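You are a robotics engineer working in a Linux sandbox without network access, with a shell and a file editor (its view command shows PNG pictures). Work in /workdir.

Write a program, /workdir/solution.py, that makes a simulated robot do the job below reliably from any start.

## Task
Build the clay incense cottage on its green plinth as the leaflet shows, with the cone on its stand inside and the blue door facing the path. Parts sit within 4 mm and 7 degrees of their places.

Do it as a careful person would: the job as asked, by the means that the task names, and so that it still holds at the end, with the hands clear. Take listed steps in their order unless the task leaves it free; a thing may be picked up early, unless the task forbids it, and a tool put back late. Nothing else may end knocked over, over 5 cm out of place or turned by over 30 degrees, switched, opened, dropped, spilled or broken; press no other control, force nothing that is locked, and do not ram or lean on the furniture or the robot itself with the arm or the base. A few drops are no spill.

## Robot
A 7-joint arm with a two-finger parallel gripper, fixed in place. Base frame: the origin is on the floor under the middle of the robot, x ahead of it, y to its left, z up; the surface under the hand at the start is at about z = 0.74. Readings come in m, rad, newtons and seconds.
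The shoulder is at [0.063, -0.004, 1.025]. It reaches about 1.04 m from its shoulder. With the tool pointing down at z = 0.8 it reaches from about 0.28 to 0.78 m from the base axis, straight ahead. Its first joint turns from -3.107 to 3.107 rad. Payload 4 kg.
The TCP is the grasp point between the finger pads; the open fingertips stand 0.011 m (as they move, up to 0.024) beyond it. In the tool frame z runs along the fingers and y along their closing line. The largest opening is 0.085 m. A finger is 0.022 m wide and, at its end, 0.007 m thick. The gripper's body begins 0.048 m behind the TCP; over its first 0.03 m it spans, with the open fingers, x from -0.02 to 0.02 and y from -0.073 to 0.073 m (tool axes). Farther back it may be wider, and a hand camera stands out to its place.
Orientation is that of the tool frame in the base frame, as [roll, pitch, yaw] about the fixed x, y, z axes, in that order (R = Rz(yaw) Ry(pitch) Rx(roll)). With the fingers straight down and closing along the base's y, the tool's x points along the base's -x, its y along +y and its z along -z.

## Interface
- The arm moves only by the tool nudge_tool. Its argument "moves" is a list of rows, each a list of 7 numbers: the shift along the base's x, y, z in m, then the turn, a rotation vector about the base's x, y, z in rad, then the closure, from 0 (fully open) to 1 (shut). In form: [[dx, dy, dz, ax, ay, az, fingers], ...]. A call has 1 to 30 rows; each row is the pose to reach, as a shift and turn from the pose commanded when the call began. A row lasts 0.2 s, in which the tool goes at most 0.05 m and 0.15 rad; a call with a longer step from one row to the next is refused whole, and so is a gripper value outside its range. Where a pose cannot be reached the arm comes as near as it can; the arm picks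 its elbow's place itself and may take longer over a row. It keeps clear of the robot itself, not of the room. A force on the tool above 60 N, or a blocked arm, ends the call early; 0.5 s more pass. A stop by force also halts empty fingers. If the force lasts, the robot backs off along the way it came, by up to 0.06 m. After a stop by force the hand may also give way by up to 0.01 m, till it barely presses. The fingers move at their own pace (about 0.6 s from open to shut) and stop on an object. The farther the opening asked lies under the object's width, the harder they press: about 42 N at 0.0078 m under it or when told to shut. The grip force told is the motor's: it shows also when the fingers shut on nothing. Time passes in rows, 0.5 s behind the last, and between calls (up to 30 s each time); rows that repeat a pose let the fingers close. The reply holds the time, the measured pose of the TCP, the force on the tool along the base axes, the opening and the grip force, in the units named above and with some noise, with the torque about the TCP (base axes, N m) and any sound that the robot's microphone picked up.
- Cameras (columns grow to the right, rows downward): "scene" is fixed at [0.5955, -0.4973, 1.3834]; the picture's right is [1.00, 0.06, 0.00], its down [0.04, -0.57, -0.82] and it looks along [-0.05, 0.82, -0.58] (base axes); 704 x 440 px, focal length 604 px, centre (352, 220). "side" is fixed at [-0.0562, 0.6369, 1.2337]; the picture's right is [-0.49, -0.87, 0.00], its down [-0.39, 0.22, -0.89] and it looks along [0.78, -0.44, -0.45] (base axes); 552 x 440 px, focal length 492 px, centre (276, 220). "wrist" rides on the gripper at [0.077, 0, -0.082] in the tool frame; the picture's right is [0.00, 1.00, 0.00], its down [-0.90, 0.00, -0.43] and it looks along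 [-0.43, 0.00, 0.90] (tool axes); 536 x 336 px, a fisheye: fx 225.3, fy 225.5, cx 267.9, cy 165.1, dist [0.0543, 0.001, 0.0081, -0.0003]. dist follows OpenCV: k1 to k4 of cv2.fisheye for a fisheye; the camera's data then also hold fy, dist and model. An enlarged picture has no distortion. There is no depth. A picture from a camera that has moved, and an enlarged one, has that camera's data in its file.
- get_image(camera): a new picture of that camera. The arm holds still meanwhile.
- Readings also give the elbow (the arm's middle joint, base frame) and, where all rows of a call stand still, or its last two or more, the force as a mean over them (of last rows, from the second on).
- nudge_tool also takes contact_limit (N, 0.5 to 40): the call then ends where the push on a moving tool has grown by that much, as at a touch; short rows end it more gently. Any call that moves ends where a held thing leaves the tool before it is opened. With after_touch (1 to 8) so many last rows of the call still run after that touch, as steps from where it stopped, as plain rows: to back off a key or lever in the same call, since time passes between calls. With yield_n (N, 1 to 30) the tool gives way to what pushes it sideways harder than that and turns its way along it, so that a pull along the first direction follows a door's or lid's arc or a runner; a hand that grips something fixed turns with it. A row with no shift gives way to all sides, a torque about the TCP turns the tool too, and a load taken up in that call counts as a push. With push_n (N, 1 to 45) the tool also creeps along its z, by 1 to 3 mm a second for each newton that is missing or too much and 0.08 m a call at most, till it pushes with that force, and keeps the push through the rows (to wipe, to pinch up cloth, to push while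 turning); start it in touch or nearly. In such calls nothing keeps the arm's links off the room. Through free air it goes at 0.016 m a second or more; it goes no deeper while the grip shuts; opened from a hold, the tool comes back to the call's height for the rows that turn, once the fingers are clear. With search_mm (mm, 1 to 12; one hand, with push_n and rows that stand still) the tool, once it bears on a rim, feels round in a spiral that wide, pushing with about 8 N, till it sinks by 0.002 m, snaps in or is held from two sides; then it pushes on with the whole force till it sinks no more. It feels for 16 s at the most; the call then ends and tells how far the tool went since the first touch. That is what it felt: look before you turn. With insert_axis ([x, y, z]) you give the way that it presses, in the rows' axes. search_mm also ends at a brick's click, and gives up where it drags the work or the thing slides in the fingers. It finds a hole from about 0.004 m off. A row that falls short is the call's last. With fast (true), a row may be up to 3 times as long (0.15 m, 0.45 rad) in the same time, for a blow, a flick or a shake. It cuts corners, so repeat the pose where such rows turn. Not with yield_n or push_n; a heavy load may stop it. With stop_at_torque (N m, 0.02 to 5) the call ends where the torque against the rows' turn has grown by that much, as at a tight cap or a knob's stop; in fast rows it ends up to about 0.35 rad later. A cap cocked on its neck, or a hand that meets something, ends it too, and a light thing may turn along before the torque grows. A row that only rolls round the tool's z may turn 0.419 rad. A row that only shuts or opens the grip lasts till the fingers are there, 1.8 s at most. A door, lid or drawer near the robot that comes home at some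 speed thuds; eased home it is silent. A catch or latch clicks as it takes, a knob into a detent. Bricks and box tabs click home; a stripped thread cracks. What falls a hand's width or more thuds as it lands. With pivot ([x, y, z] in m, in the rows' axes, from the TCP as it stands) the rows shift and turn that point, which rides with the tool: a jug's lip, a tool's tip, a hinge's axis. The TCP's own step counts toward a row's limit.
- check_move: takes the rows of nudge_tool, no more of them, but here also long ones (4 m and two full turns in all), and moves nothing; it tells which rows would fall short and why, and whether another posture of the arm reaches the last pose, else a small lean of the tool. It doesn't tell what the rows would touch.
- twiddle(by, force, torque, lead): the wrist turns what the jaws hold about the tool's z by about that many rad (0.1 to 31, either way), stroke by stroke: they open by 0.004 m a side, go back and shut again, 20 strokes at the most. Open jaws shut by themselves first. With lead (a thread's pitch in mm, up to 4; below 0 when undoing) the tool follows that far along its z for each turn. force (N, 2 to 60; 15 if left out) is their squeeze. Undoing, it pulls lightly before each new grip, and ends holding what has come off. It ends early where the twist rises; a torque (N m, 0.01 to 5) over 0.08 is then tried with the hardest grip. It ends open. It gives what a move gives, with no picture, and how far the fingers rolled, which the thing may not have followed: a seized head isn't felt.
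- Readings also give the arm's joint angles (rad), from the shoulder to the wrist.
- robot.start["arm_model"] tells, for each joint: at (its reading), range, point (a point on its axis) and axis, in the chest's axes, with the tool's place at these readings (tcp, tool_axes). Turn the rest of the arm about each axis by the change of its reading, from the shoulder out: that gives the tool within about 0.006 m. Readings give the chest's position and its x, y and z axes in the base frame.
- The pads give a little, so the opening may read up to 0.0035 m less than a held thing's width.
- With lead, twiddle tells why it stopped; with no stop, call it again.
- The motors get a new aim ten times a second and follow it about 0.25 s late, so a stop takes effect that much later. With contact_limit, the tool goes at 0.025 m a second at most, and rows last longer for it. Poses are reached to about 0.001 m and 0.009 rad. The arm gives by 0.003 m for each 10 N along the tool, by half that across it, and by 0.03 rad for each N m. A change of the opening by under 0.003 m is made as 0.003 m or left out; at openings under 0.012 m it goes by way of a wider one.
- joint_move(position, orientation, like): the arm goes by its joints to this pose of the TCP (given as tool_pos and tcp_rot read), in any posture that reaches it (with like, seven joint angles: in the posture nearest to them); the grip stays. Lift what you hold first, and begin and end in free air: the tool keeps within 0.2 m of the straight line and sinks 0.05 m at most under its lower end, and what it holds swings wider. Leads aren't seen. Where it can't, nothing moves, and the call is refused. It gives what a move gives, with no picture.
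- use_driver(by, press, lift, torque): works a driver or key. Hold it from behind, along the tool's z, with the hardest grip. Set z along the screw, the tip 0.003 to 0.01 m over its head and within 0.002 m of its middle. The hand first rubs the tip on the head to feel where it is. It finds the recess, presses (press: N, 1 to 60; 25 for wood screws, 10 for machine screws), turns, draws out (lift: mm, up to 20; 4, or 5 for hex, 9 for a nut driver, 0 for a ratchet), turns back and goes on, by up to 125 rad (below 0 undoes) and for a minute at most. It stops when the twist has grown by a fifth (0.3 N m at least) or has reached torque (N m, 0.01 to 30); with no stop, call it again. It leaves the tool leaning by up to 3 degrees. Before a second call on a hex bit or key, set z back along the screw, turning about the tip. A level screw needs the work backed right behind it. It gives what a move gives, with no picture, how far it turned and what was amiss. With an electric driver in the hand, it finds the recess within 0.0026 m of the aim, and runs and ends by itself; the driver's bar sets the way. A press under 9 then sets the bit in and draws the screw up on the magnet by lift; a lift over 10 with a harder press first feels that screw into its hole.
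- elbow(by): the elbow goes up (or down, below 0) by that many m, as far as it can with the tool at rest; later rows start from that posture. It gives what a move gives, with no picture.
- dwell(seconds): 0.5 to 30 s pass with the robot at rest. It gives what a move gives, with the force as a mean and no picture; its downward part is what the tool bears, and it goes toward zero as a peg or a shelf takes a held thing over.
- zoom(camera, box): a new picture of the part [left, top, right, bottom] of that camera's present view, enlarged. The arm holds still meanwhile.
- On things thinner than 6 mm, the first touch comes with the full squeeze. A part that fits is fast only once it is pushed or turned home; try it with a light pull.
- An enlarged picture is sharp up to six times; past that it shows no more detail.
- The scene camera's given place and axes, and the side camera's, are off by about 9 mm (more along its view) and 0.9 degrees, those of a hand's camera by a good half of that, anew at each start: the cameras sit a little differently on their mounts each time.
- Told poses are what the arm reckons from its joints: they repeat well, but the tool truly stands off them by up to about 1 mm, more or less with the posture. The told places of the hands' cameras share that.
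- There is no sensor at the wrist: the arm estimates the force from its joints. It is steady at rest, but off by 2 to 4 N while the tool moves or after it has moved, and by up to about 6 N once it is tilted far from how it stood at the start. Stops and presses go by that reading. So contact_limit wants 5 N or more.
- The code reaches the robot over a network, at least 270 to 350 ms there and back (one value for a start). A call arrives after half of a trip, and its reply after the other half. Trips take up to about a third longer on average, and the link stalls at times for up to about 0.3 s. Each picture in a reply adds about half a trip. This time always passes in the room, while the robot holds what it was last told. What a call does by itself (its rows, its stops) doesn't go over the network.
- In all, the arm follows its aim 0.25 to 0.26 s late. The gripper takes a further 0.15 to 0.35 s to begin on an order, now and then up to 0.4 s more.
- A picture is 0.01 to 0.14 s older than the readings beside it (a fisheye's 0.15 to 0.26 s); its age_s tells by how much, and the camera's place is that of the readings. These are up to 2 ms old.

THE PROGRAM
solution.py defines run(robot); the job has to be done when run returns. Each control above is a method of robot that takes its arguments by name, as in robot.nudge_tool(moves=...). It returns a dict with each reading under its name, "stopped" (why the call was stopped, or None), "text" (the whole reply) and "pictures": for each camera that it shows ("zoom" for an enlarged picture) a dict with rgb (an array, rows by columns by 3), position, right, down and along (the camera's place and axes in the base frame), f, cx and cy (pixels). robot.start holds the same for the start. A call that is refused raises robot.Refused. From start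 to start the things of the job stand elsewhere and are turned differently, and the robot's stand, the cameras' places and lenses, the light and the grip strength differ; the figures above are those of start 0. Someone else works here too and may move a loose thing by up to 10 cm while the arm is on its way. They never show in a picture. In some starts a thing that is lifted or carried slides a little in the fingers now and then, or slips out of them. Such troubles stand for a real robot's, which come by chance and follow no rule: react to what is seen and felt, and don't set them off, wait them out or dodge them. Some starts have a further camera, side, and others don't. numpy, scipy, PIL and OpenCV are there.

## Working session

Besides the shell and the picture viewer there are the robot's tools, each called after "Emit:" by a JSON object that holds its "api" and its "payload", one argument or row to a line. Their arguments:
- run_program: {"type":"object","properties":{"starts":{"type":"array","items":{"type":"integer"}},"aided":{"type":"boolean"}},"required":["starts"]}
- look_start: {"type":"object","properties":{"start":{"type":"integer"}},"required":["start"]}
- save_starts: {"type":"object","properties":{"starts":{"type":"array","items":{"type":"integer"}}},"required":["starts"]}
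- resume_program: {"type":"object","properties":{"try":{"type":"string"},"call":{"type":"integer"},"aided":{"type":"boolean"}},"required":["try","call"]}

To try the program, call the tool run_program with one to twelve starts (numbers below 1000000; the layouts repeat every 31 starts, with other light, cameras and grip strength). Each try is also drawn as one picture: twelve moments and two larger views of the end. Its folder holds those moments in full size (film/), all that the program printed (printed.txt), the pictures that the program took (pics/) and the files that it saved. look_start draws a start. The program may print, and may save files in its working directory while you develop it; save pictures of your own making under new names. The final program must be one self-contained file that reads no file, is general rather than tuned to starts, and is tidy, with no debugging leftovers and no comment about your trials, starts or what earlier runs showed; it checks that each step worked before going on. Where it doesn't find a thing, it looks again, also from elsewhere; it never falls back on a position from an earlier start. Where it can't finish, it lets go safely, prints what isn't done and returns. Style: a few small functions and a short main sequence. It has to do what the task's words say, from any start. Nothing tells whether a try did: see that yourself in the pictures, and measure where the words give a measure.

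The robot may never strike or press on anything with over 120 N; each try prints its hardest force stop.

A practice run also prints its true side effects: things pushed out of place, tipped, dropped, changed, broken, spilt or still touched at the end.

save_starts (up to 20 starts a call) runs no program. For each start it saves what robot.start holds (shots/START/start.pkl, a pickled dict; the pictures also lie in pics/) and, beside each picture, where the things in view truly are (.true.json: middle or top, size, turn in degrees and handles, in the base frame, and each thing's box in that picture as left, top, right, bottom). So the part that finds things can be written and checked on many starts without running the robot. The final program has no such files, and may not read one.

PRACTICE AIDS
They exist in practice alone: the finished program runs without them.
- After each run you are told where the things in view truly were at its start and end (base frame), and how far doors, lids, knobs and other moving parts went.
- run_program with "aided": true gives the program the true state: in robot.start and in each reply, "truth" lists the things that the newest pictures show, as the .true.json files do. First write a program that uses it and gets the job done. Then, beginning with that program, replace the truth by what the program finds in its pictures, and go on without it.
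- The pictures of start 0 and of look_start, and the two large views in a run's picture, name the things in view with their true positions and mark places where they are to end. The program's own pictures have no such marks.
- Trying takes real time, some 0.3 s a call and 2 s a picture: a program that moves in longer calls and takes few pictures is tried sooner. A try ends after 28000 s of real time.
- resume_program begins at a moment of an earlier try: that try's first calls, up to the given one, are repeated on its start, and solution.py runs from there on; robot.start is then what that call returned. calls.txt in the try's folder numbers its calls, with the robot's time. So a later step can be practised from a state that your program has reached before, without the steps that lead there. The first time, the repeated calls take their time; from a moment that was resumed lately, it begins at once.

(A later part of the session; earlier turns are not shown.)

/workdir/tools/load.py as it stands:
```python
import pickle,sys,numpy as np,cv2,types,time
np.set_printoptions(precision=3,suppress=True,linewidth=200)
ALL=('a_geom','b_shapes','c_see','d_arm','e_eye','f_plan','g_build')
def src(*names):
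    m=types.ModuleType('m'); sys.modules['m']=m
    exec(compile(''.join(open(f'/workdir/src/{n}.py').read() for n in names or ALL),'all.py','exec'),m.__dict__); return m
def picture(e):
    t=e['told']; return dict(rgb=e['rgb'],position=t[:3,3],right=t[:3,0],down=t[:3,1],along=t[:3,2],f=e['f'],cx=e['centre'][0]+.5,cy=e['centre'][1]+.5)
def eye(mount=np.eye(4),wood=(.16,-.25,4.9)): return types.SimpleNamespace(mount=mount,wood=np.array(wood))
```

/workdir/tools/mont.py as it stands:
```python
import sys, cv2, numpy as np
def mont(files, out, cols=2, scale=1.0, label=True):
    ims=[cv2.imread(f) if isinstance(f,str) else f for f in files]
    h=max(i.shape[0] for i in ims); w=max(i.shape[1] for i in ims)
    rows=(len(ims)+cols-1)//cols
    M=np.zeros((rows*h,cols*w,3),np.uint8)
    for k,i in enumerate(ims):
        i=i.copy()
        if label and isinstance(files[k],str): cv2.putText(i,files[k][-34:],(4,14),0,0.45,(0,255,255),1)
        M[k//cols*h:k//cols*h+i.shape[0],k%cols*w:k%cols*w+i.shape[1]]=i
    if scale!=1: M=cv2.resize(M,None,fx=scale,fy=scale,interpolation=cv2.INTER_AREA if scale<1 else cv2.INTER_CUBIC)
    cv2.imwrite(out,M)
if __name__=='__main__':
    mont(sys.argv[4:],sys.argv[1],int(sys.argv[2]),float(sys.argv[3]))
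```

Emit:
{"api": "run_program", "payload": {
  "starts": [63,66,68,70,71,45,47,50],
  "aided": true
}}

```text
start 63: the program ran to its end; ended at 2381 s after 1312 calls; force stops 0; side effects: none; picture: runs/020_start63/film.png
truly, at the start (base frame, m): cottage plinth middle [0.671, 0.245, 0.75], turned -82.0 degrees; grooved post middle [0.594, 0.111, 0.78], turned 36.0 degrees; grooved post middle [0.467, 0.275, 0.78], turned 117.0 degrees; grooved post middle [0.593, 0.476, 0.78], turned -168.0 degrees; grooved post middle [0.625, 0.008, 0.78], turned 14.0 degrees; square window wall middle [0.323, 0.465, 0.778], turned 47.0 degrees; door wall middle [0.354, 0.436, 0.778], turned 47.0 degrees; square window wall middle [0.384, 0.407, 0.778], turned 47.0 degrees; round window wall middle [0.415, 0.379, 0.778], turned 47.0 degrees; incense stand middle [0.342, 0.311, 0.752], turned 160.0 degrees; incense cone middle [0.488, 0.329, 0.755], turned 136.0 degrees; cottage roof middle [0.784, 0.057, 0.779], turned -40.0 degrees; cottage chimney middle [0.532, 0.307, 0.755], turned 109.0 degrees; hand crank middle [0.229, 0.623, 0.751], turned 45.0 degrees; spacer block middle [0.12, 0.658, 0.758], turned -45.0 degrees; slotted drying block middle [0.369, 0.422, 0.749], turned -43.0 degrees
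truly, at the end (base frame, m): cottage plinth middle [0.672, 0.245, 0.75], turned -82.0 degrees; grooved post middle [0.594, 0.111, 0.78], turned 36.0 degrees; grooved post middle [0.467, 0.275, 0.78], turned 117.0 degrees; grooved post middle [0.593, 0.476, 0.78], turned -168.0 degrees; grooved post middle [0.625, 0.008, 0.78], turned 14.0 degrees; square window wall middle [0.323, 0.465, 0.778], turned 47.0 degrees; door wall middle [0.354, 0.436, 0.778], turned 47.0 degrees; square window wall middle [0.384, 0.407, 0.778], turned 47.0 degrees; round window wall middle [0.415, 0.379, 0.778], turned 47.0 degrees; incense stand middle [0.683, 0.247, 0.758], turned -80.0 degrees; incense cone middle [0.503, 0.187, 0.755], turned 43.0 degrees; cottage roof middle [0.784, 0.057, 0.779], turned -40.0 degrees; cottage chimney middle [0.532, 0.307, 0.755], turned 109.0 degrees; slotted drying block middle [0.369, 0.422, 0.749], turned -43.0 degrees
157 stand: DROPPED at 9/15 [0.475 0.262 0.908]
245 cone: DROPPED at 1/15 [0.489 0.329 0.799]
308 cone: it had to be set down in a handier way first
357 cone: it had to be set down in a handier way first
742 cone: it does not go into its seat
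1145 cone: it does not go into its seat
1560 cone: it does not go into its seat
1972 cone: it does not go into its seat
2368 cone: it has slid in the fingers
2368 Stopped, as cone failed 8 times. Not built in: cone, post, post, post, post, round window 
pecks 0 1 0 1 1 35 36 36 36 37 pics 74 real 2966

start 66: the program ran to its end; ended at 1750 s after 976 calls; force stops 0; side effects: none; picture: runs/020_start66/film.png
truly, at the start (base frame, m): cottage plinth middle [0.66, 0.227, 0.75], turned -35.0 degrees; grooved post middle [0.737, 0.113, 0.78], turned -38.0 degrees; grooved post middle [0.704, 0.03, 0.78], turned 163.0 degrees; grooved post middle [0.801, 0.329, 0.78], turned -86.0 degrees; grooved post middle [0.549, 0.165, 0.78], turned 61.0 degrees; square window wall middle [0.435, 0.45, 0.778], turned 38.0 degrees; door wall middle [0.461, 0.417, 0.778], turned 38.0 degrees; square window wall middle [0.487, 0.384, 0.778], turned 38.0 degrees; round window wall middle [0.513, 0.351, 0.778], turned 38.0 degrees; incense stand middle [0.54, 0.475, 0.752], turned 142.0 degrees; incense cone middle [0.587, 0.422, 0.755], turned -131.0 degrees; cottage roof middle [0.899, 0.024, 0.779], turned -136.0 degrees; cottage chimney middle [0.614, 0.358, 0.755], turned -42.0 degrees
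truly, at the end (base frame, m): cottage plinth middle [0.66, 0.227, 0.75], turned -35.0 degrees; grooved post middle [0.651, 0.287, 0.786], turned -35.0 degrees; grooved post middle [0.643, 0.117, 0.75], turned 41.0 degrees; grooved post middle [0.681, 0.183, 0.786], turned -35.0 degrees; grooved post middle [0.612, 0.232, 0.786], turned 55.0 degrees; square window wall middle [0.435, 0.45, 0.778], turned 38.0 degrees; door wall middle [0.461, 0.417, 0.778], turned 38.0 degrees; square window wall middle [0.487, 0.384, 0.778], turned 38.0 degrees; round window wall middle [0.513, 0.351, 0.778], turned 38.0 degrees; incense stand middle [0.666, 0.236, 0.758], turned 106.0 degrees; incense cone middle [0.666, 0.237, 0.78], turned -147.0 degrees; cottage roof middle [0.899, 0.024, 0.779], turned -136.0 degrees; cottage chimney middle [0.614, 0.358, 0.755], turned -42.0 degrees
240 post: DROPPED at 8/8 [0.567 0.17  0.936]
293 post: it had to be set down in a handier way first
382 post: DROPPED at 13/18 [0.633 0.172 0.935]
596 post: none is to be seen where the hand can take it
701 post: none is to be seen where the hand can take it
827 post: none is to be seen where the hand can take it
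989 post: none is to be seen where the hand can take it
1177 post: none is to be seen where the hand can take it
1360 post: none is to be seen where the hand can take it
1559 post: none is to be seen where the hand can take it
1747 post: none is to be seen where the hand can take it
1747 Stopped, as post failed 8 times. Not built in: post, round window wall, square window wall
pecks 1 1 0 1 1 0 1 1 0 0 0 0 0 0 0 0 pics 301 real 2095

start 68: the program ran to its end; ended at 1186 s after 646 calls; force stops 0; side effects: none; picture: runs/020_start68/film.png
truly, at the start (base frame, m): cottage plinth middle [0.583, 0.23, 0.75], turned -45.0 degrees; grooved post middle [0.729, 0.251, 0.78], turned -50.0 degrees; grooved post middle [0.563, 0.084, 0.78], turned 52.0 degrees; grooved post middle [0.445, 0.277, 0.78], turned 85.0 degrees; grooved post middle [0.482, 0.337, 0.78], turned -145.0 degrees; square window wall middle [0.273, 0.404, 0.778], turned 58.0 degrees; door wall middle [0.309, 0.382, 0.778], turned 58.0 degrees; square window wall middle [0.344, 0.36, 0.778], turned 58.0 degrees; round window wall middle [0.38, 0.337, 0.778], turned 58.0 degrees; incense stand middle [0.69, 0.299, 0.752], turned 34.0 degrees; incense cone middle [0.401, 0.475, 0.755], turned -71.0 degrees; cottage roof middle [0.765, 0.119, 0.779], turned -53.0 degrees; cottage chimney middle [0.487, 0.163, 0.755], turned 28.0 degrees; slotted drying block middle [0.327, 0.371, 0.749], turned -32.0 degrees; hand crank middle [0.194, 0.587, 0.751], turned 45.0 degrees
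truly, at the end (base frame, m): cottage plinth middle [0.583, 0.23, 0.75], turned -45.0 degrees; grooved post middle [0.645, 0.232, 0.786], turned -45.0 degrees; grooved post middle [0.585, 0.291, 0.786], turned 45.0 degrees; grooved post middle [0.596, 0.183, 0.786], turned 135.0 degrees; grooved post middle [0.537, 0.242, 0.786], turned -135.0 degrees; square window wall middle [0.561, 0.267, 0.791], turned 45.0 degrees; door wall middle [0.567, 0.213, 0.791], turned 135.0 degrees; square window wall middle [0.62, 0.207, 0.791], turned 45.0 degrees; round window wall middle [0.615, 0.261, 0.791], turned -45.0 degrees; incense stand middle [0.591, 0.238, 0.758], turned 87.0 degrees; incense cone middle [0.591, 0.238, 0.78], turned -75.0 degrees; cottage roof middle [0.591, 0.237, 0.857], turned -45.0 degrees; cottage chimney middle [0.591, 0.236, 0.903], turned -32.0 degrees; slotted drying block middle [0.327, 0.371, 0.749], turned -32.0 degrees; cottage leaflet middle [0.758, 0.494, 0.873], turned -42.0 degrees
364 post: DROPPED at 5/15 [0.445 0.279 0.934]
586 square window wall: DROPPED at 2/15 [0.274 0.405 0.851]
806 roof: DROPPED at 2/15 [0.766 0.119 0.874]
1065 roof: it has slid in the fingers
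1183 The cottage is built.
pecks 1 1 1 1 0 1 1 1 0 1 1 1 0 20 2 1 pics 125 real 1594

start 70: the program ran to its end; ended at 657 s after 348 calls; force stops 0; side effects: none; picture: runs/020_start70/film.png
truly, at the start (base frame, m): cottage plinth middle [0.583, 0.396, 0.75], turned -47.0 degrees; grooved post middle [0.576, 0.087, 0.78], turned 18.0 degrees; grooved post middle [0.665, 0.195, 0.78], turned -113.0 degrees; grooved post middle [0.699, 0.134, 0.78], turned 60.0 degrees; grooved post middle [0.652, 0.3, 0.78], turned -151.0 degrees; square window wall middle [0.352, 0.418, 0.778], turned 47.0 degrees; door wall middle [0.382, 0.389, 0.778], turned 47.0 degrees; square window wall middle [0.413, 0.36, 0.778], turned 47.0 degrees; round window wall middle [0.443, 0.331, 0.778], turned 47.0 degrees; incense stand middle [0.347, 0.583, 0.752], turned -50.0 degrees; incense cone middle [0.292, 0.331, 0.755], turned -56.0 degrees; cottage roof middle [0.85, 0.138, 0.779], turned 151.0 degrees; cottage chimney middle [0.561, 0.239, 0.755], turned 161.0 degrees; hand crank middle [0.194, 0.658, 0.751], turned 45.0 degrees; slotted drying block middle [0.397, 0.375, 0.749], turned -43.0 degrees; spacer block middle [0.085, 0.693, 0.758], turned -45.0 degrees
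truly, at the end (base frame, m): cottage plinth middle [0.583, 0.396, 0.75], turned -47.0 degrees; grooved post middle [0.58, 0.08, 0.78], turned 0.0 degrees; grooved post middle [0.665, 0.195, 0.78], turned -113.0 degrees; grooved post middle [0.699, 0.134, 0.78], turned 60.0 degrees; grooved post middle [0.516, 0.384, 0.768], turned -51.0 degrees; square window wall middle [0.352, 0.418, 0.778], turned 47.0 degrees; door wall middle [0.382, 0.389, 0.778], turned 47.0 degrees; square window wall middle [0.413, 0.36, 0.778], turned 47.0 degrees; round window wall middle [0.443, 0.331, 0.778], turned 47.0 degrees; incense stand middle [0.591, 0.403, 0.758], turned -78.0 degrees; incense cone middle [0.59, 0.403, 0.78], turned -83.0 degrees; cottage roof middle [0.85, 0.138, 0.779], turned 151.0 degrees; cottage chimney middle [0.561, 0.239, 0.755], turned 161.0 degrees
252 post: DROPPED at 10/12 [0.482 0.358 0.934]
327 post: it has slid in the fingers
384 post: it has slid in the fingers
444 post: it has slid in the fingers
507 post: it had to be set down in a handier way first
553 post: it had to be set down in a handier way first
604 post: it had to be set down in a handier way first
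654 post: it had to be set down in a handier way first
654 Stopped, as post failed 8 times. Not built in: post, post, post, post, round window wall, 
pecks 1 1 0 1 2 2 2 1 1 1 pics 78 real 898

start 71: the program ran to its end; ended at 457 s after 244 calls; force stops 0; side effects: none; picture: runs/020_start71/film.png
truly, at the start (base frame, m): cottage plinth middle [0.672, 0.195, 0.75], turned -16.0 degrees; grooved post middle [0.727, -0.052, 0.78], turned -164.0 degrees; grooved post middle [0.696, -0.109, 0.78], turned 112.0 degrees; grooved post middle [0.408, 0.159, 0.78], turned -168.0 degrees; grooved post middle [0.45, 0.119, 0.78], turned -75.0 degrees; square window wall middle [0.377, 0.346, 0.778], turned 75.0 degrees; door wall middle [0.417, 0.335, 0.778], turned 75.0 degrees; square window wall middle [0.458, 0.324, 0.778], turned 75.0 degrees; round window wall middle [0.499, 0.314, 0.778], turned 75.0 degrees; incense stand middle [0.439, 0.565, 0.752], turned -48.0 degrees; incense cone middle [0.493, 0.451, 0.755], turned 30.0 degrees; cottage roof middle [0.928, 0.02, 0.779], turned -38.0 degrees; cottage chimney middle [0.342, 0.446, 0.755], turned -139.0 degrees
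truly, at the end (base frame, m): cottage plinth middle [0.672, 0.195, 0.75], turned -16.0 degrees; grooved post middle [0.72, -0.058, 0.78], turned -167.0 degrees; grooved post middle [0.696, -0.109, 0.78], turned 112.0 degrees; grooved post middle [0.408, 0.159, 0.78], turned -168.0 degrees; grooved post middle [0.624, 0.185, 0.786], turned -107.0 degrees; square window wall middle [0.377, 0.346, 0.778], turned 75.0 degrees; door wall middle [0.417, 0.335, 0.778], turned 75.0 degrees; square window wall middle [0.458, 0.324, 0.778], turned 75.0 degrees; round window wall middle [0.499, 0.314, 0.778], turned 75.0 degrees; incense stand middle [0.675, 0.205, 0.758], turned -91.0 degrees; incense cone middle [0.675, 0.205, 0.78], turned 10.0 degrees; cottage roof middle [0.928, 0.02, 0.779], turned -38.0 degrees; cottage chimney middle [0.342, 0.446, 0.755], turned -139.0 degrees; scrap tray middle [1.05, -0.152, 0.755], turned -45.0 degrees
159 stand: DROPPED at 5/18 [0.44  0.566 0.908]
291 post: DROPPED at 24/26 [0.543 0.21  0.935]
354 post: it had to be set down in a handier way first
436 post: a pose was out of reach
437 post: a pose was out of reach
438 post: a pose was out of reach
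439 post: a pose was out of reach
440 post: a pose was out of reach
441 post: a pose was out of reach
442 post: a pose was out of reach
443 post: a pose was out of reach
443 Stopped, as post failed 8 times. Not built in: post, post, post, round window wall, square
pecks 0 1 1 0 1 1 0 0 0 0 0 0 0 0 pics 58 real 686

start 45: the program ran to its end; ended at 1086 s after 630 calls; force stops 0; side effects: none; picture: runs/020_start45/film.png
truly, at the start (base frame, m): cottage plinth middle [0.642, 0.21, 0.75], turned 106.0 degrees; grooved post middle [0.51, 0.034, 0.78], turned 64.0 degrees; grooved post middle [0.626, 0.012, 0.78], turned 61.0 degrees; grooved post middle [0.68, 0.045, 0.78], turned -67.0 degrees; grooved post middle [0.701, -0.015, 0.78], turned -72.0 degrees; square window wall middle [0.303, 0.323, 0.778], turned 63.0 degrees; door wall middle [0.34, 0.304, 0.778], turned 63.0 degrees; square window wall middle [0.378, 0.285, 0.778], turned 63.0 degrees; round window wall middle [0.415, 0.266, 0.778], turned 63.0 degrees; incense stand middle [0.542, 0.394, 0.752], turned 99.0 degrees; incense cone middle [0.376, 0.463, 0.755], turned -172.0 degrees; cottage roof middle [0.878, 0.066, 0.779], turned -166.0 degrees; cottage chimney middle [0.504, 0.352, 0.755], turned 167.0 degrees; slotted drying block middle [0.359, 0.295, 0.749], turned -27.0 degrees
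truly, at the end (base frame, m): cottage plinth middle [0.642, 0.21, 0.75], turned 106.0 degrees; grooved post middle [0.611, 0.157, 0.786], turned 106.0 degrees; grooved post middle [0.677, 0.175, 0.786], turned 16.0 degrees; grooved post middle [0.654, 0.257, 0.786], turned 17.0 degrees; grooved post middle [0.588, 0.238, 0.786], turned -74.0 degrees; square window wall middle [0.645, 0.166, 0.791], turned 16.0 degrees; door wall middle [0.666, 0.217, 0.791], turned -74.0 degrees; square window wall middle [0.622, 0.247, 0.791], turned 17.0 degrees; round window wall middle [0.6, 0.198, 0.791], turned 106.0 degrees; incense stand middle [0.633, 0.206, 0.758], turned 84.0 degrees; incense cone middle [0.634, 0.206, 0.78], turned -151.0 degrees; cottage roof middle [0.634, 0.206, 0.857], turned -74.0 degrees; cottage chimney middle [0.634, 0.206, 0.903], turned 122.0 degrees; slotted drying block middle [0.361, 0.294, 0.749], turned -26.0 degrees; cottage leaflet middle [0.861, 0.425, 0.873], turned -40.0 degrees
135 stand: it has been moved
245 stand: DROPPED at 4/14 [0.568 0.438 0.879]
401 cone: DROPPED at 14/17 [0.543 0.22  0.905]
463 cone: it had to be set down in a handier way first
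800 square window wall: DROPPED at 10/17 [0.456 0.243 0.919]
1084 The cottage is built.
pecks 0 0 1 0 1 1 2 1 1 1 1 0 1 1 1 1 1 pics 158 real 1472

start 47: the program ran to its end; ended at 1629 s after 877 calls; force stops 0; side effects: none; picture: runs/020_start47/film.png
truly, at the start (base frame, m): cottage plinth middle [0.614, 0.323, 0.75], turned -60.0 degrees; grooved post middle [0.524, 0.191, 0.78], turned -75.0 degrees; grooved post middle [0.477, 0.219, 0.78], turned 125.0 degrees; grooved post middle [0.743, 0.263, 0.78], turned 74.0 degrees; grooved post middle [0.731, 0.201, 0.78], turned -35.0 degrees; square window wall middle [0.294, 0.438, 0.778], turned 33.0 degrees; door wall middle [0.317, 0.403, 0.778], turned 33.0 degrees; square window wall middle [0.34, 0.367, 0.778], turned 33.0 degrees; round window wall middle [0.363, 0.332, 0.778], turned 33.0 degrees; incense stand middle [0.383, 0.557, 0.752], turned -28.0 degrees; incense cone middle [0.476, 0.656, 0.755], turned -129.0 degrees; cottage roof middle [0.792, 0.117, 0.779], turned 33.0 degrees; cottage chimney middle [0.458, 0.504, 0.755], turned 159.0 degrees; slotted drying block middle [0.328, 0.385, 0.749], turned -57.0 degrees
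truly, at the end (base frame, m): cottage plinth middle [0.615, 0.322, 0.75], turned -60.0 degrees; grooved post middle [0.615, 0.274, 0.786], turned -60.0 degrees; grooved post middle [0.572, 0.347, 0.786], turned -149.0 degrees; grooved post middle [0.631, 0.381, 0.786], turned 30.0 degrees; grooved post middle [0.673, 0.308, 0.786], turned -60.0 degrees; square window wall middle [0.325, 0.419, 0.791], turned 33.0 degrees; door wall middle [0.317, 0.403, 0.778], turned 33.0 degrees; square window wall middle [0.602, 0.364, 0.791], turned 30.0 degrees; round window wall middle [0.652, 0.344, 0.791], turned -60.0 degrees; incense stand middle [0.623, 0.327, 0.758], turned -57.0 degrees; incense cone middle [0.623, 0.327, 0.78], turned -146.0 degrees; cottage roof middle [0.792, 0.117, 0.779], turned 33.0 degrees; cottage chimney middle [0.458, 0.504, 0.755], turned 159.0 degrees; cottage leaflet middle [0.787, 0.552, 0.873], turned -39.0 degrees
339 post: DROPPED at 3/10 [0.524 0.191 0.883]
531 square window wall: DROPPED at 6/14 [0.324 0.42  0.931]
710 square window wall: none is to be seen where the hand can take it
824 square window wall: none is to be seen where the hand can take it
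939 square window wall: none is to be seen where the hand can take it
1052 square window wall: none is to be seen where the hand can take it
1174 square window wall: none is to be seen where the hand can take it
1304 square window wall: none is to be seen where the hand can take it
1458 square window wall: none is to be seen where the hand can take it
1624 square window wall: none is to be seen where the hand can take it
1624 Stopped, as square window wall failed 8 times. Not built in: square window wall, door wall
pecks 1 1 1 1 0 1 1 1 0 1 0 0 0 0 0 0 0 0 pics 261 real 2042

start 50: the program ran to its end; ended at 1058 s after 577 calls; force stops 0; side effects: none; picture: runs/020_start50/film.png
truly, at the start (base frame, m): cottage plinth middle [0.586, 0.2, 0.75], turned -16.0 degrees; grooved post middle [0.381, 0.165, 0.78], turned 14.0 degrees; grooved post middle [0.711, 0.316, 0.78], turned 175.0 degrees; grooved post middle [0.624, 0.003, 0.78], turned 166.0 degrees; grooved post middle [0.77, 0.166, 0.78], turned -44.0 degrees; square window wall middle [0.337, 0.395, 0.778], turned 63.0 degrees; door wall middle [0.374, 0.376, 0.778], turned 63.0 degrees; square window wall middle [0.412, 0.357, 0.778], turned 63.0 degrees; round window wall middle [0.449, 0.338, 0.778], turned 63.0 degrees; incense stand middle [0.487, 0.084, 0.752], turned -58.0 degrees; incense cone middle [0.309, 0.491, 0.755], turned -158.0 degrees; cottage roof middle [0.74, 0.047, 0.779], turned -125.0 degrees; cottage chimney middle [0.574, 0.481, 0.755], turned -70.0 degrees
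truly, at the end (base frame, m): cottage plinth middle [0.586, 0.2, 0.75], turned -16.0 degrees; grooved post middle [0.539, 0.189, 0.786], turned -17.0 degrees; grooved post middle [0.62, 0.165, 0.786], turned 164.0 degrees; grooved post middle [0.558, 0.254, 0.786], turned 164.0 degrees; grooved post middle [0.639, 0.23, 0.786], turned -106.0 degrees; square window wall middle [0.347, 0.392, 0.778], turned 63.0 degrees; door wall middle [0.384, 0.371, 0.778], turned 63.0 degrees; square window wall middle [0.549, 0.221, 0.791], turned 74.0 degrees; round window wall middle [0.599, 0.241, 0.791], turned -16.0 degrees; incense stand middle [0.589, 0.209, 0.758], turned -33.0 degrees; incense cone middle [0.59, 0.208, 0.78], turned 163.0 degrees; cottage roof middle [0.74, 0.047, 0.779], turned -125.0 degrees; cottage chimney middle [0.574, 0.481, 0.755], turned -70.0 degrees; slotted drying block middle [0.408, 0.359, 0.749], turned -27.0 degrees; hand crank middle [0.194, 0.587, 0.751], turned 45.0 degrees
502 square window wall: DROPPED at 3/14 [0.414 0.355 0.878]
595 square window wall: it has been moved
636 square window wall: it has been moved
676 square window wall: it has been moved
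866 square window wall: none is to be seen where the hand can take it
913 square window wall: it has been moved
961 square window wall: it has been moved
1005 square window wall: it has been moved
1055 square window wall: it has been moved
1055 Stopped, as square window wall failed 8 times. Not built in: square window wall, door wall
pecks 1 1 2 1 1 1 1 0 1 0 0 0 0 0 0 0 0 pics 158 real 1386
```

```bash
cd /workdir && awk '$1>157 && $1<480' runs/020_start63/log.txt | grep -v "FAILED" | cut -c1-140 | awk '!/peck/ || n++<14' ; echo; awk '$1>380' runs/020_start71/log.txt | grep -v "FAILED" | cut -c1-420 | head -16
```

```text
 157.2 PRINT stand: DROPPED at 9/15 [0.475 0.262 0.908]
 157.2 == stand call 77
 161.3    #23 find_plinth/look_round plinth [0.67  0.244 0.748] y-82 q0.56 err [-1. -1. -2.] y-82.0 t0 d [-1.   0.7  0. ]
 161.3    #23 find_plinth/look_round plinth [0.67  0.244 0.748] y-82 q0.54 err [-1. -1. -2.] y-82.0 t0 d [-1.  1.  0.]
 174.1    #25 loose_parts/inspect stand [0.528 0.169 0.752] y-11 q0.99 err [ 1. -1. -0.] y-88.0 t180 d [-0.1  0.   0. ]
 174.1  inspect stand [0.529 0.168 0.755] y147 TILT90 q0.84 err [ 2. -2.  3.] y-88.0 t180 -> True
 174.1  plan tilt 0.00 twists -0.0 0.0 width 32 seat [0.681 0.245 0.745] up 1.0
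 180.1    #26 fetch/pick_up stand [0.528 0.169 0.752] y-14 q0.99 err [ 1. -1. -0.] y-88.0 t180 d [0.1 0.2 0. ]
 188.1    #27 fetch/pick_up stand [0.527 0.169 0.752] y-14 q0.86 err [ 0. -1. -0.] y-88.0 t180 d [-0.2 -0.1  0. ]
 196.8    #28 offset_of hole [0.681 0.245 0.755] y-80 q0.99 d [0.  0.1 0. ]
 209.6    peck [ 0.2 -0.2  0.2] rim 12 open 31.6 [-1. -0. -0.] call 106
 214.3    #29 offset_of stand [0.682 0.245 0.758] y-82 q0.99 err [ 1. -0. -0.] y-80.0 t180 d [ 0.3 -0.5  0. ]
 214.3 == cone call 110
 225.0    #31 loose_parts/inspect cone [0.488 0.328 0.754] y-40 q0.98 err [ 0. -1. -1.] y136.0 t0 d [ 0.1 -0.   0. ]
 225.0  inspect cone [0.488 0.328 0.754] y0 q0.70 err [-0. -1. -1.] y136.0 t0 -> True
 225.0  plan tilt 0.10 twists 0.5 0.0 width 16 seat [0.681 0.245 0.764] up 1.0
 231.6    #32 fetch/pick_up cone [0.488 0.328 0.754] y-41 q0.99 err [ 0. -1. -1.] y136.0 t0 d [0. 0. 0.]
 235.8    #33 fetch/pick_up cone [0.488 0.328 0.754] y-41 q0.99 err [-0. -1. -1.] y136.0 t0 d [-0.3 -0.4  0. ]
 244.6 PRINT cone: DROPPED at 1/15 [0.489 0.329 0.799]
 244.6 == cone call 127
 249.9    #34 find_plinth/look_round plinth [0.67  0.244 0.748] y-82 q0.55 err [-1. -1. -2.] y-82.0 t0 d [-1.2  0.6  0. ]
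 249.9    #34 find_plinth/look_round plinth [0.67  0.244 0.748] y-82 q0.55 err [-1. -1. -2.] y-82.0 t0 d [-0.8  1.1  0. ]
 262.1    #36 loose_parts/inspect cone [0.472 0.337 0.747] y-121 TILT92 q0.94 err [ 1. -1. -1.] y19.0 t92 d [ 0.3 -0.3  0. ]
 262.1  inspect cone [0.472 0.337 0.747] y-118 TILT92 q0.86 err [ 1. -1. -1.] y19.0 t92 -> True
 262.1  plan None
 262.1  plan tilt 0.20 twists 1.8 1.1 width 16 seat [0.53  0.155 0.747] up -0.0
 282.4    #37 fetch/pick_up cone [0.472 0.337 0.747] y-121 TILT92 q0.94 err [ 1. -1. -1.] y19.0 t92 d [0.1 0.1 0. ]
 286.6    #38 fetch/pick_up cone [0.472 0.337 0.747] y-121 TILT92 q0.85 err [ 1. -1. -1.] y19.0 t92 d [-0.1  0.1  0. ]
 306.7    peck [ 0.2 -0.3 -0.1] rim 0 open 15.9 [-1.  0.  1.] call 151
 308.1 PRINT cone: it had to be set down in a handier way first
 308.1 == cone call 152
 313.0    #39 find_plinth/look_round plinth [0.67  0.242 0.748] y-82 q0.52 err [-1. -3. -2.] y-82.0 t0 d [-1.1 -1.4  0. ]
 313.0    #39 find_plinth/look_round plinth [0.67  0.242 0.748] y-82 q0.52 err [-1. -3. -2.] y-82.0 t0 d [-0.6 -1.   0. ]
 325.2    #41 loose_parts/inspect cone [0.528 0.17  0.747] y179 TILT92 q0.97 err [ 0. -1. -1.] y-6.0 t92 d [-0.1 -0.   0. ]
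 325.2  inspect cone [0.528 0.17  0.747] y176 TILT92 q0.82 err [ 0. -1. -1.] y-6.0 t92 -> True
 325.2  plan tilt 0.80 twists -2.3 -1.5 width 16 seat [0.5   0.19  0.739] up 1.0
 333.7    #42 fetch/pick_up cone [0.528 0.17  0.747] y179 TILT92 q0.97 err [ 0. -1. -1.] y-6.0 t92 d [-0.1 -0.2  0. ]
 339.1    #43 fetch/pick_up cone [0.529 0.17  0.747] y179 TILT92 q0.96 err [ 1. -1. -1.] y-6.0 t92 d [0.4 0.3 0. ]
 355.7    peck [0.2 0.3 1.9] rim 0 open 14.8 [-0.  1. -0.] call 173
 357.1 PRINT cone: it had to be set down in a handier way first
 357.1 == cone call 174
 363.9    #44 find_plinth/look_round plinth [0.671 0.244 0.748] y-82 q0.57 err [-0. -1. -2.] y-82.0 t0 d [-0.6  0.3  0. ]
 363.9    #44 find_plinth/look_round plinth [0.671 0.244 0.748] y-82 q0.57 err [-0. -1. -2.] y-82.0 t0 d [-0.6  0.6  0. ]
 375.6    #46 loose_parts/inspect cone [0.501 0.189 0.754] y-48 q0.98 err [ 0. -1. -1.] y75.0 t0 d [0.2 0.2 0. ]
 375.6  inspect cone [0.502 0.189 0.754] y0 q0.69 err [ 1. -1. -1.] y75.0 t0 -> True
 375.6  plan tilt 0.10 twists 0.1 0.0 width 16 seat [0.681 0.245 0.764] up 1.0
 382.6    #47 fetch/pick_up cone [0.501 0.189 0.754] y-48 q0.99 err [ 0. -1. -1.] y75.0 t0 d [0.  0.2 0. ]
 386.9    #48 fetch/pick_up cone [0.501 0.189 0.754] y-47 q0.99 err [-0. -1. -1.] y75.0 t0 d [-0.3 -0.   0. ]
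 395.3    #49 offset_of stand [0.682 0.244 0.758] y-81 q0.99 err [ 1. -1. -0.] y-80.0 t180 d [ 0.1 -0.9  0. ]
 409.3    peck [-0.2 -1.   5.5] rim 6 open 14.8 [-1.  0. -0.] call 202
 419.5    peck [0.3 0.3 5.7] rim 6 open 14.8 [-2. -0.  0.] call 208
 429.9    peck [-0.2  0.3  5.6] rim 6 open 14.8 [-1. -1.  0.] call 214
 440.1    peck [-0.1  0.1  5.7] rim 6 open 14.8 [-1.  0. -0.] call 220
 449.2    peck [0.1 0.  5.5] rim 6 open 14.8 [-1. -1.  1.] call 225
 458.3    peck [ 0.5 -0.3  5.5] rim 6 open 14.8 [-0.  0.  0.] call 230
 471.3    peck [0.4 0.3 5.8] rim 6 open 14.8 [ 0. -2.  1.] call 238

 381.6    #51 fetch/pick_up post [0.479 0.491 0.779] y30 q0.94 err [ 1.  1. -1.] y-59.0 t0 d [0.3 0.4 0. ]
 390.8    #52 offset_of hole [0.625 0.185 0.755] y-15 q0.99 d [-0.7 -1.   0. ]
 404.6    peck [ 0.2 -0.4  0.1] rim 12 open 20.0 [ 2. -2.  3.] call 210
 409.5    #53 offset_of post [0.625 0.185 0.785] y-17 q0.83 err [ 1.  0. -1.] y-107.0 t0 d [-0.   0.5  0. ]
 409.5 == post call 214
 417.9    #55 loose_parts/inspect post [ 0.728 -0.05   0.779] y16 q0.95 err [ 1.  2. -1.] y-164.0 t0 d [0.1 0.1 0. ]
 417.9  inspect post [ 0.728 -0.051  0.779] y21 q0.80 err [ 1.  1. -1.] y-164.0 t0 -> True
 417.9  plan tilt 0.00 twists 0.4 -0.7 width 20 seat [0.644 0.25  0.746] up 1.0
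 421.9    #56 fetch/pick_up post [ 0.728 -0.05   0.779] y16 q0.97 err [ 1.  2. -1.] y-164.0 t0 d [ 0.1 -0.   0. ]
 429.5    #57 fetch/pick_up post [ 0.728 -0.05   0.779] y15 q0.96 err [ 1.  2. -1.] y-164.0 t0 d [0.2 0.1 0. ]
 435.6    !! 232 None w a turn about the tool's z of: [6.109, 0.0] chest position: [-0.0001, 0.0002, 1.0248] chest axes: [[1.0, 0.0, 0.0], [0.0, 1.0, 0.0], [0.0, 0.0, 1.0]] [-0.4  1.4 -1.7  0.7 -1.6 -1.8  3.1] [ 0.727 -0.051  0.882] 0.02 [-1. -0.  0.]
 435.6 PRINT post: a pose was out of reach
 435.6 == post call 232
 436.6    !! 233 None w a turn about the tool's z of: [6.109, 0.0] chest position: [-0.0001, 0.0002, 1.0248] chest axes: [[1.0, 0.0, 0.0], [0.0, 1.0, 0.0], [0.0, 0.0, 1.0]] [-0.4  1.4 -1.7  0.7 -1.6 -1.8  3.1] [ 0.726 -0.052  0.89 ] 0.02 [-0. -0. -0.]
 436.6 PRINT post: a pose was out of reach
 436.6 == post call 233
```

```bash
cd /workdir && awk '$1>252 && $1<560' runs/020_start70/log.txt | grep -v -E "FAILED|plinth|pick_up" | cut -c1-130; echo; awk '$1>840 && $1<1150' runs/020_start68/log.txt | grep -v -E "FAILED|plinth" | cut -c1-130 | awk '!/peck/ || n++<4 || n>17'
```

```text
 277.9    #37 all round post [0.516 0.383 0.767] y130 TILT91 q0.86 err [ 0. -1. -1.] y-51.0 t90
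 277.9  inspect post [0.517 0.384 0.75 ] y130 TILT90 q0.87 err [  1.  -0. -18.] y-51.0 t90 -> True
 277.9  plan None
 277.9  plan None
 296.6    #42 loose_parts/inspect post [0.576 0.086 0.779] y19 q0.99 err [-0. -1. -1.] y18.0 t0 d [0.1 0.1 0. ]
 296.6  inspect post [0.575 0.086 0.779] y21 q0.79 err [-1. -1. -1.] y18.0 t0 -> True
 296.6  plan tilt 0.00 twists 0.2 0.0 width 20 seat [0.537 0.41  0.746] up 1.0
 318.6    #45 offset_of hole [0.537 0.41  0.755] y-47 q0.59 d [ 0.5 -0.2  0. ]
 325.3    peck [-0.3  0.5 31.8] rim 12 open 20.0 [ 0. -1.  2.] call 171
 326.8 PRINT post: it has slid in the fingers
 326.8 == post call 172
 337.9    peck [ 0.2 -0.8 -0.2] rim 0 open 20.0 [ 1. -1.  0.] call 176
 354.7    #48 loose_parts/inspect post [0.576 0.085 0.779] y19 q0.98 err [ 0. -1. -1.] y18.0 t0 d [0.2 0.2 0. ]
 354.7  inspect post [0.576 0.085 0.779] y21 q0.77 err [-0. -1. -1.] y18.0 t0 -> True
 354.7  plan tilt 0.00 twists 0.2 0.0 width 20 seat [0.537 0.41  0.746] up 1.0
 376.1    #51 offset_of hole [0.537 0.41  0.755] y-46 q0.60 d [ 0.5 -0.2  0. ]
 382.7    peck [ 0.   0.2 31.7] rim 12 open 20.0 [0. 0. 2.] call 203
 384.1 PRINT post: it has slid in the fingers
 384.1 == post call 204
 396.5    peck [ 0.1 -0.3  0.1] rim 0 open 20.0 [0. 0. 1.] call 209
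 413.4    #54 loose_parts/inspect post [0.577 0.085 0.779] y19 q0.99 err [ 1. -0. -1.] y19.0 t0 d [0.3 0.  0. ]
 413.4  inspect post [0.576 0.084 0.779] y21 q0.80 err [ 0. -1. -1.] y19.0 t0 -> True
 413.4  plan tilt 0.00 twists 0.2 0.0 width 20 seat [0.537 0.41  0.746] up 1.0
 436.2    #57 offset_of hole [0.537 0.41  0.755] y-47 q0.59 d [ 0.3 -0.1  0. ]
 442.6    peck [ 0.4  1.7 31.7] rim 12 open 20.0 [ 0. -1.  1.] call 236
 444.1 PRINT post: it has slid in the fingers
 444.1 == post call 237
 457.7    peck [ 0.3  0.2 -0.1] rim 0 open 20.0 [0. 0. 1.] call 243
 476.1    #60 loose_parts/inspect post [0.577 0.084 0.779] y19 q0.99 err [-0. -1. -1.] y19.0 t0 d [-0.1  0.1  0. ]
 476.1  inspect post [0.577 0.084 0.779] y14 q0.76 err [-0. -1. -1.] y19.0 t0 -> True
 476.1  plan None
 476.1  plan tilt 0.00 twists 0.2 -0.2 width 20 seat [0.58 0.08 0.74] up 1.0
 505.6    peck [ 0.2 -0.1 -0.1] rim 0 open 20.0 [-1. -0.  0.] call 269
 507.1 PRINT post: it had to be set down in a handier way first
 507.1 == post call 270
 523.0    #65 loose_parts/inspect post [0.581 0.079 0.779] y0 q0.94 err [ 1. -1. -1.] y0.0 t0 d [ 0.  -0.3  0. ]
 523.0  inspect post [0.58  0.08  0.779] y0 q0.83 err [-0. -0. -1.] y0.0 t0 -> True
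 523.0  plan None
 523.0  plan tilt 0.00 twists -0.1 -0.2 width 20 seat [0.58 0.08 0.74] up 1.0
 551.8    peck [0.1 0.3 0.1] rim 0 open 20.0 [-1. -0.  1.] call 294
 553.2 PRINT post: it had to be set down in a handier way first
 553.2 == post call 295

 841.8    #109 offset_of post [0.538 0.244 0.785] y-45 q0.81 err [ 1.  1. -1.] y-135.0 t0 d [ 0.8 -0.1  0. ]
 845.7    #110 offset_of post [0.645 0.233 0.785] y-46 q0.82 err [ 1.  2. -1.] y-46.0 t0 d [0.5 0.2 0. ]
 857.0    peck [-0.4 -0.4  6.2] rim 8 open 28.1 [ 0.  0. -1.] call 466
 866.7    peck [-0.9 -0.8  6. ] rim 8 open 28.1 [-1. -1. -2.] call 471
 880.1    peck [-0.  -0.9  6. ] rim 8 open 28.1 [-1. -0. -1.] call 479
 889.4    peck [-0.6  0.1  6.2] rim 8 open 28.1 [-0.  0. -0.] call 484
1040.0    peck [-0.1  0.3  5.7] rim 8 open 28.1 [ 0.  0. -2.] call 566
1050.9    peck [0.2 0.4 5.6] rim 8 open 28.1 [ 0.  0. -1.] call 572
1062.8    peck [0.9 0.1 5.3] rim 8 open 28.1 [-0. -0. -2.] call 578
1064.8 PRINT roof: it has slid in the fingers
1064.8 == roof call 579
1074.5    peck [0.7 0.3 5.3] rim 0 open 28.1 [ 0. -1. -2.] call 583
1092.3    #113 loose_parts/inspect roof [0.766 0.12  0.778] y126 q0.99 err [ 1.  2. -1.] y-53.0 t0 d [-0.3  0.2 -0. ]
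1092.3  inspect roof [0.766 0.119 0.778] y130 q0.94 err [ 1.  1. -1.] y-53.0 t0 -> True
1092.3  plan tilt 0.10 twists 0.5 0.4 width 28 seat [0.591 0.238 0.817] up 1.0
1096.2    #114 fetch/pick_up roof [0.766 0.12  0.778] y127 q0.99 err [ 1.  2. -1.] y-53.0 t0 d [-0.2  0.4  0. ]
1100.3    #115 fetch/pick_up roof [0.765 0.12  0.778] y126 q0.83 err [ 0.  2. -1.] y-53.0 t0 d [-0.8 -0.2  0. ]
1110.8    #116 offset_of post [0.537 0.244 0.785] y-45 q0.80 err [ 0.  2. -1.] y-135.0 t0 d [ 0.5 -0.2  0. ]
1114.7    #117 offset_of post [0.645 0.233 0.785] y-45 q0.84 err [ 0.  2. -1.] y-45.0 t0 d [0.8 0.4 0. ]
1125.9    peck [ 0.2  0.1 -0. ] rim 8 open 28.1 [-0.  0. -1.] call 612
1131.2    #118 offset_of roof [0.591 0.239 0.856] y-45 q0.99 err [ 0.  2. -1.] y-45.0 t0 d [0.2 0.1 0. ]
1131.2 == chimney call 616
1141.3    #120 loose_parts/inspect chimney [0.488 0.165 0.754] y-17 q0.99 err [ 1.  2. -1.] y28.0 t0 d [-0. -0.  0.]
1141.3  inspect chimney [0.488 0.164 0.754] y0 q0.74 err [ 1.  1. -1.] y28.0 t0 -> True
1141.3  plan tilt 0.00 twists 1.2 0.1 width 21 seat [0.591 0.239 0.887] up 1.0
1149.1    #121 fetch/pick_up chimney [0.488 0.165 0.754] y-17 q0.99 err [ 1.  2. -1.] y28.0 t0 d [-0.   0.2  0. ]
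```

```bash
cd /workdir && awk '$1>502 && $1<680' runs/020_start50/log.txt | grep -v -E "plinth" | cut -c1-150
```

```text
 518.6    #70 loose_parts/inspect square window wall [0.425 0.347 0.778] y64 q0.96 err [ 8. -5. -0.] y63.0 t13 d [ 0.1 -0.   0. ]
 518.6    #70 loose_parts/inspect FAILED square window wall q0.51 d 
 523.4  inspect square window wall [0.424 0.348 0.778] y65 q0.89 err [ 7. -4. -0.] y63.0 t13 -> True
 523.4  plan tilt 0.00 twists 0.3 0.9 width 6 seat [0.549 0.22  0.758] up 1.0
 527.4    #72 fetch/pick_up square window wall [0.425 0.348 0.778] y63 q0.97 err [ 8. -4. -0.] y63.0 t13 d [0.2 0.4 0. ]
 531.3    #73 fetch/pick_up square window wall [0.425 0.349 0.778] y63 q0.48 err [ 8. -3. -0.] y63.0 t13 d [0.7 1.2 0. ]
 540.5    #74 offset_of post [0.539 0.187 0.786] y-16 q0.88 err [ 1. -2. -0.] y-16.0 t0 d [-0.4  0.3  0. ]
 543.8    #75 offset_of post [0.558 0.253 0.786] y-17 q0.88 err [ 0. -1. -0.] y164.0 t0 d [-0.1  0.2  0. ]
 556.8    peck [0.  0.5 0.2] rim 68 open 5.9 [-0. -1.  3.] call 320
 561.7    #76 offset_of square window wall [0.55  0.219 0.791] y74 q0.94 err [ 1. -2. -0.] y74.0 t0 d [ 0.9 -0.6  0. ]
 561.7 == square window wall call 324
 571.4    #78 loose_parts/inspect FAILED square window wall q0.55 d 
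 571.4    #78 loose_parts/inspect FAILED square window wall q0.46 d 
 585.9    #78 all round square window wall [0.347 0.389 0.777] y63 TILT13 q0.73 err [ 1. -1. -1.] y63.0 t13
 585.9  inspect square window wall [0.342 0.39  0.778] y65 q0.73 err [-4.  0. -0.] y63.0 t13 -> True
 585.9  plan tilt 0.23 twists 0.0 1.0 width 6 seat [0.63  0.197 0.758] up 1.0
 589.7    #81 fetch/pick_up square window wall [0.347 0.389 0.777] y64 TILT13 q0.88 err [ 1. -1. -1.] y63.0 t13 d [0.2 0.1 0. ]
 594.8    #82 fetch/pick_up FAILED square window wall q0.18 d 
 594.8 PRINT square window wall: it has been moved
 594.8 == square window wall call 343
 613.2    #85 loose_parts/inspect FAILED square window wall q0.53 d 
 613.2    #85 loose_parts/inspect FAILED square window wall q0.44 d 
 627.0    #85 all round square window wall [0.347 0.389 0.777] y-116 TILT13 q0.76 err [ 1. -1. -1.] y63.0 t13
 627.0  inspect square window wall [0.342 0.392 0.778] y65 q0.72 err [-4.  2. -0.] y63.0 t13 -> True
 627.0  plan tilt 0.22 twists 0.0 1.0 width 6 seat [0.63  0.197 0.758] up 1.0
 631.3    #88 fetch/pick_up square window wall [0.347 0.389 0.777] y-116 TILT13 q0.85 err [ 1. -1. -1.] y63.0 t13 d [-0.1  0.1  0. ]
 636.4    #89 fetch/pick_up FAILED square window wall q0.17 d 
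 636.4 PRINT square window wall: it has been moved
 636.4 == square window wall call 365
 654.3    #92 loose_parts/inspect square window wall [0.341 0.393 0.778] y64 q0.59 err [-6.  2. -0.] y63.0 t13 d [0.1 0.5 0. ]
 654.3    #92 loose_parts/inspect FAILED square window wall q0.45 d 
 668.0    #92 all round square window wall [0.347 0.39  0.777] y63 TILT12 q0.75 err [ 0. -1. -1.] y63.0 t13
 668.0  inspect square window wall [0.342 0.392 0.778] y65 q0.69 err [-5.  1. -0.] y63.0 t13 -> True
 668.0  plan tilt 0.21 twists 0.0 1.0 width 6 seat [0.63  0.197 0.758] up 1.0
 672.0    #95 fetch/pick_up square window wall [0.347 0.39  0.777] y64 TILT12 q0.99 err [ 0. -1. -1.] y63.0 t13 d [ 0.1 -0.   0. ]
 675.9    #96 fetch/pick_up FAILED square window wall q0.15 d 
 675.9 PRINT square window wall: it has been moved
 675.9 == square window wall call 386
```

```bash
cd /workdir && python tools/show.py 50:81 50:82 50:73 50:96; grep -h "fetch/pick_up.*wall" runs/017_*/log.txt runs/019_*/log.txt | awk 'NR%2==0' | grep -o "q0\.[0-9]*" | sort | tr '\n' ' '
```

```text
q0.58 q0.69 q0.74 q0.83 q0.85 q0.85 q0.88 q0.92 q0.92 q0.92 q0.92 q0.92 q0.92 q0.92 q0.92 q0.93 q0.93 q0.93 q0.93 q0.93 q0.93 q0.93 q0.93 q0.93 q0.93 q0.93 q0.93 q0.93 q0.93 q0.93 q0.93 q0.93 q0.93 q0.93 q0.93 q0.93 q0.93 q0.93 q0.94 q0.95 q0.95 q0.95 q0.95 q0.96 q0.96 q0.96 
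```

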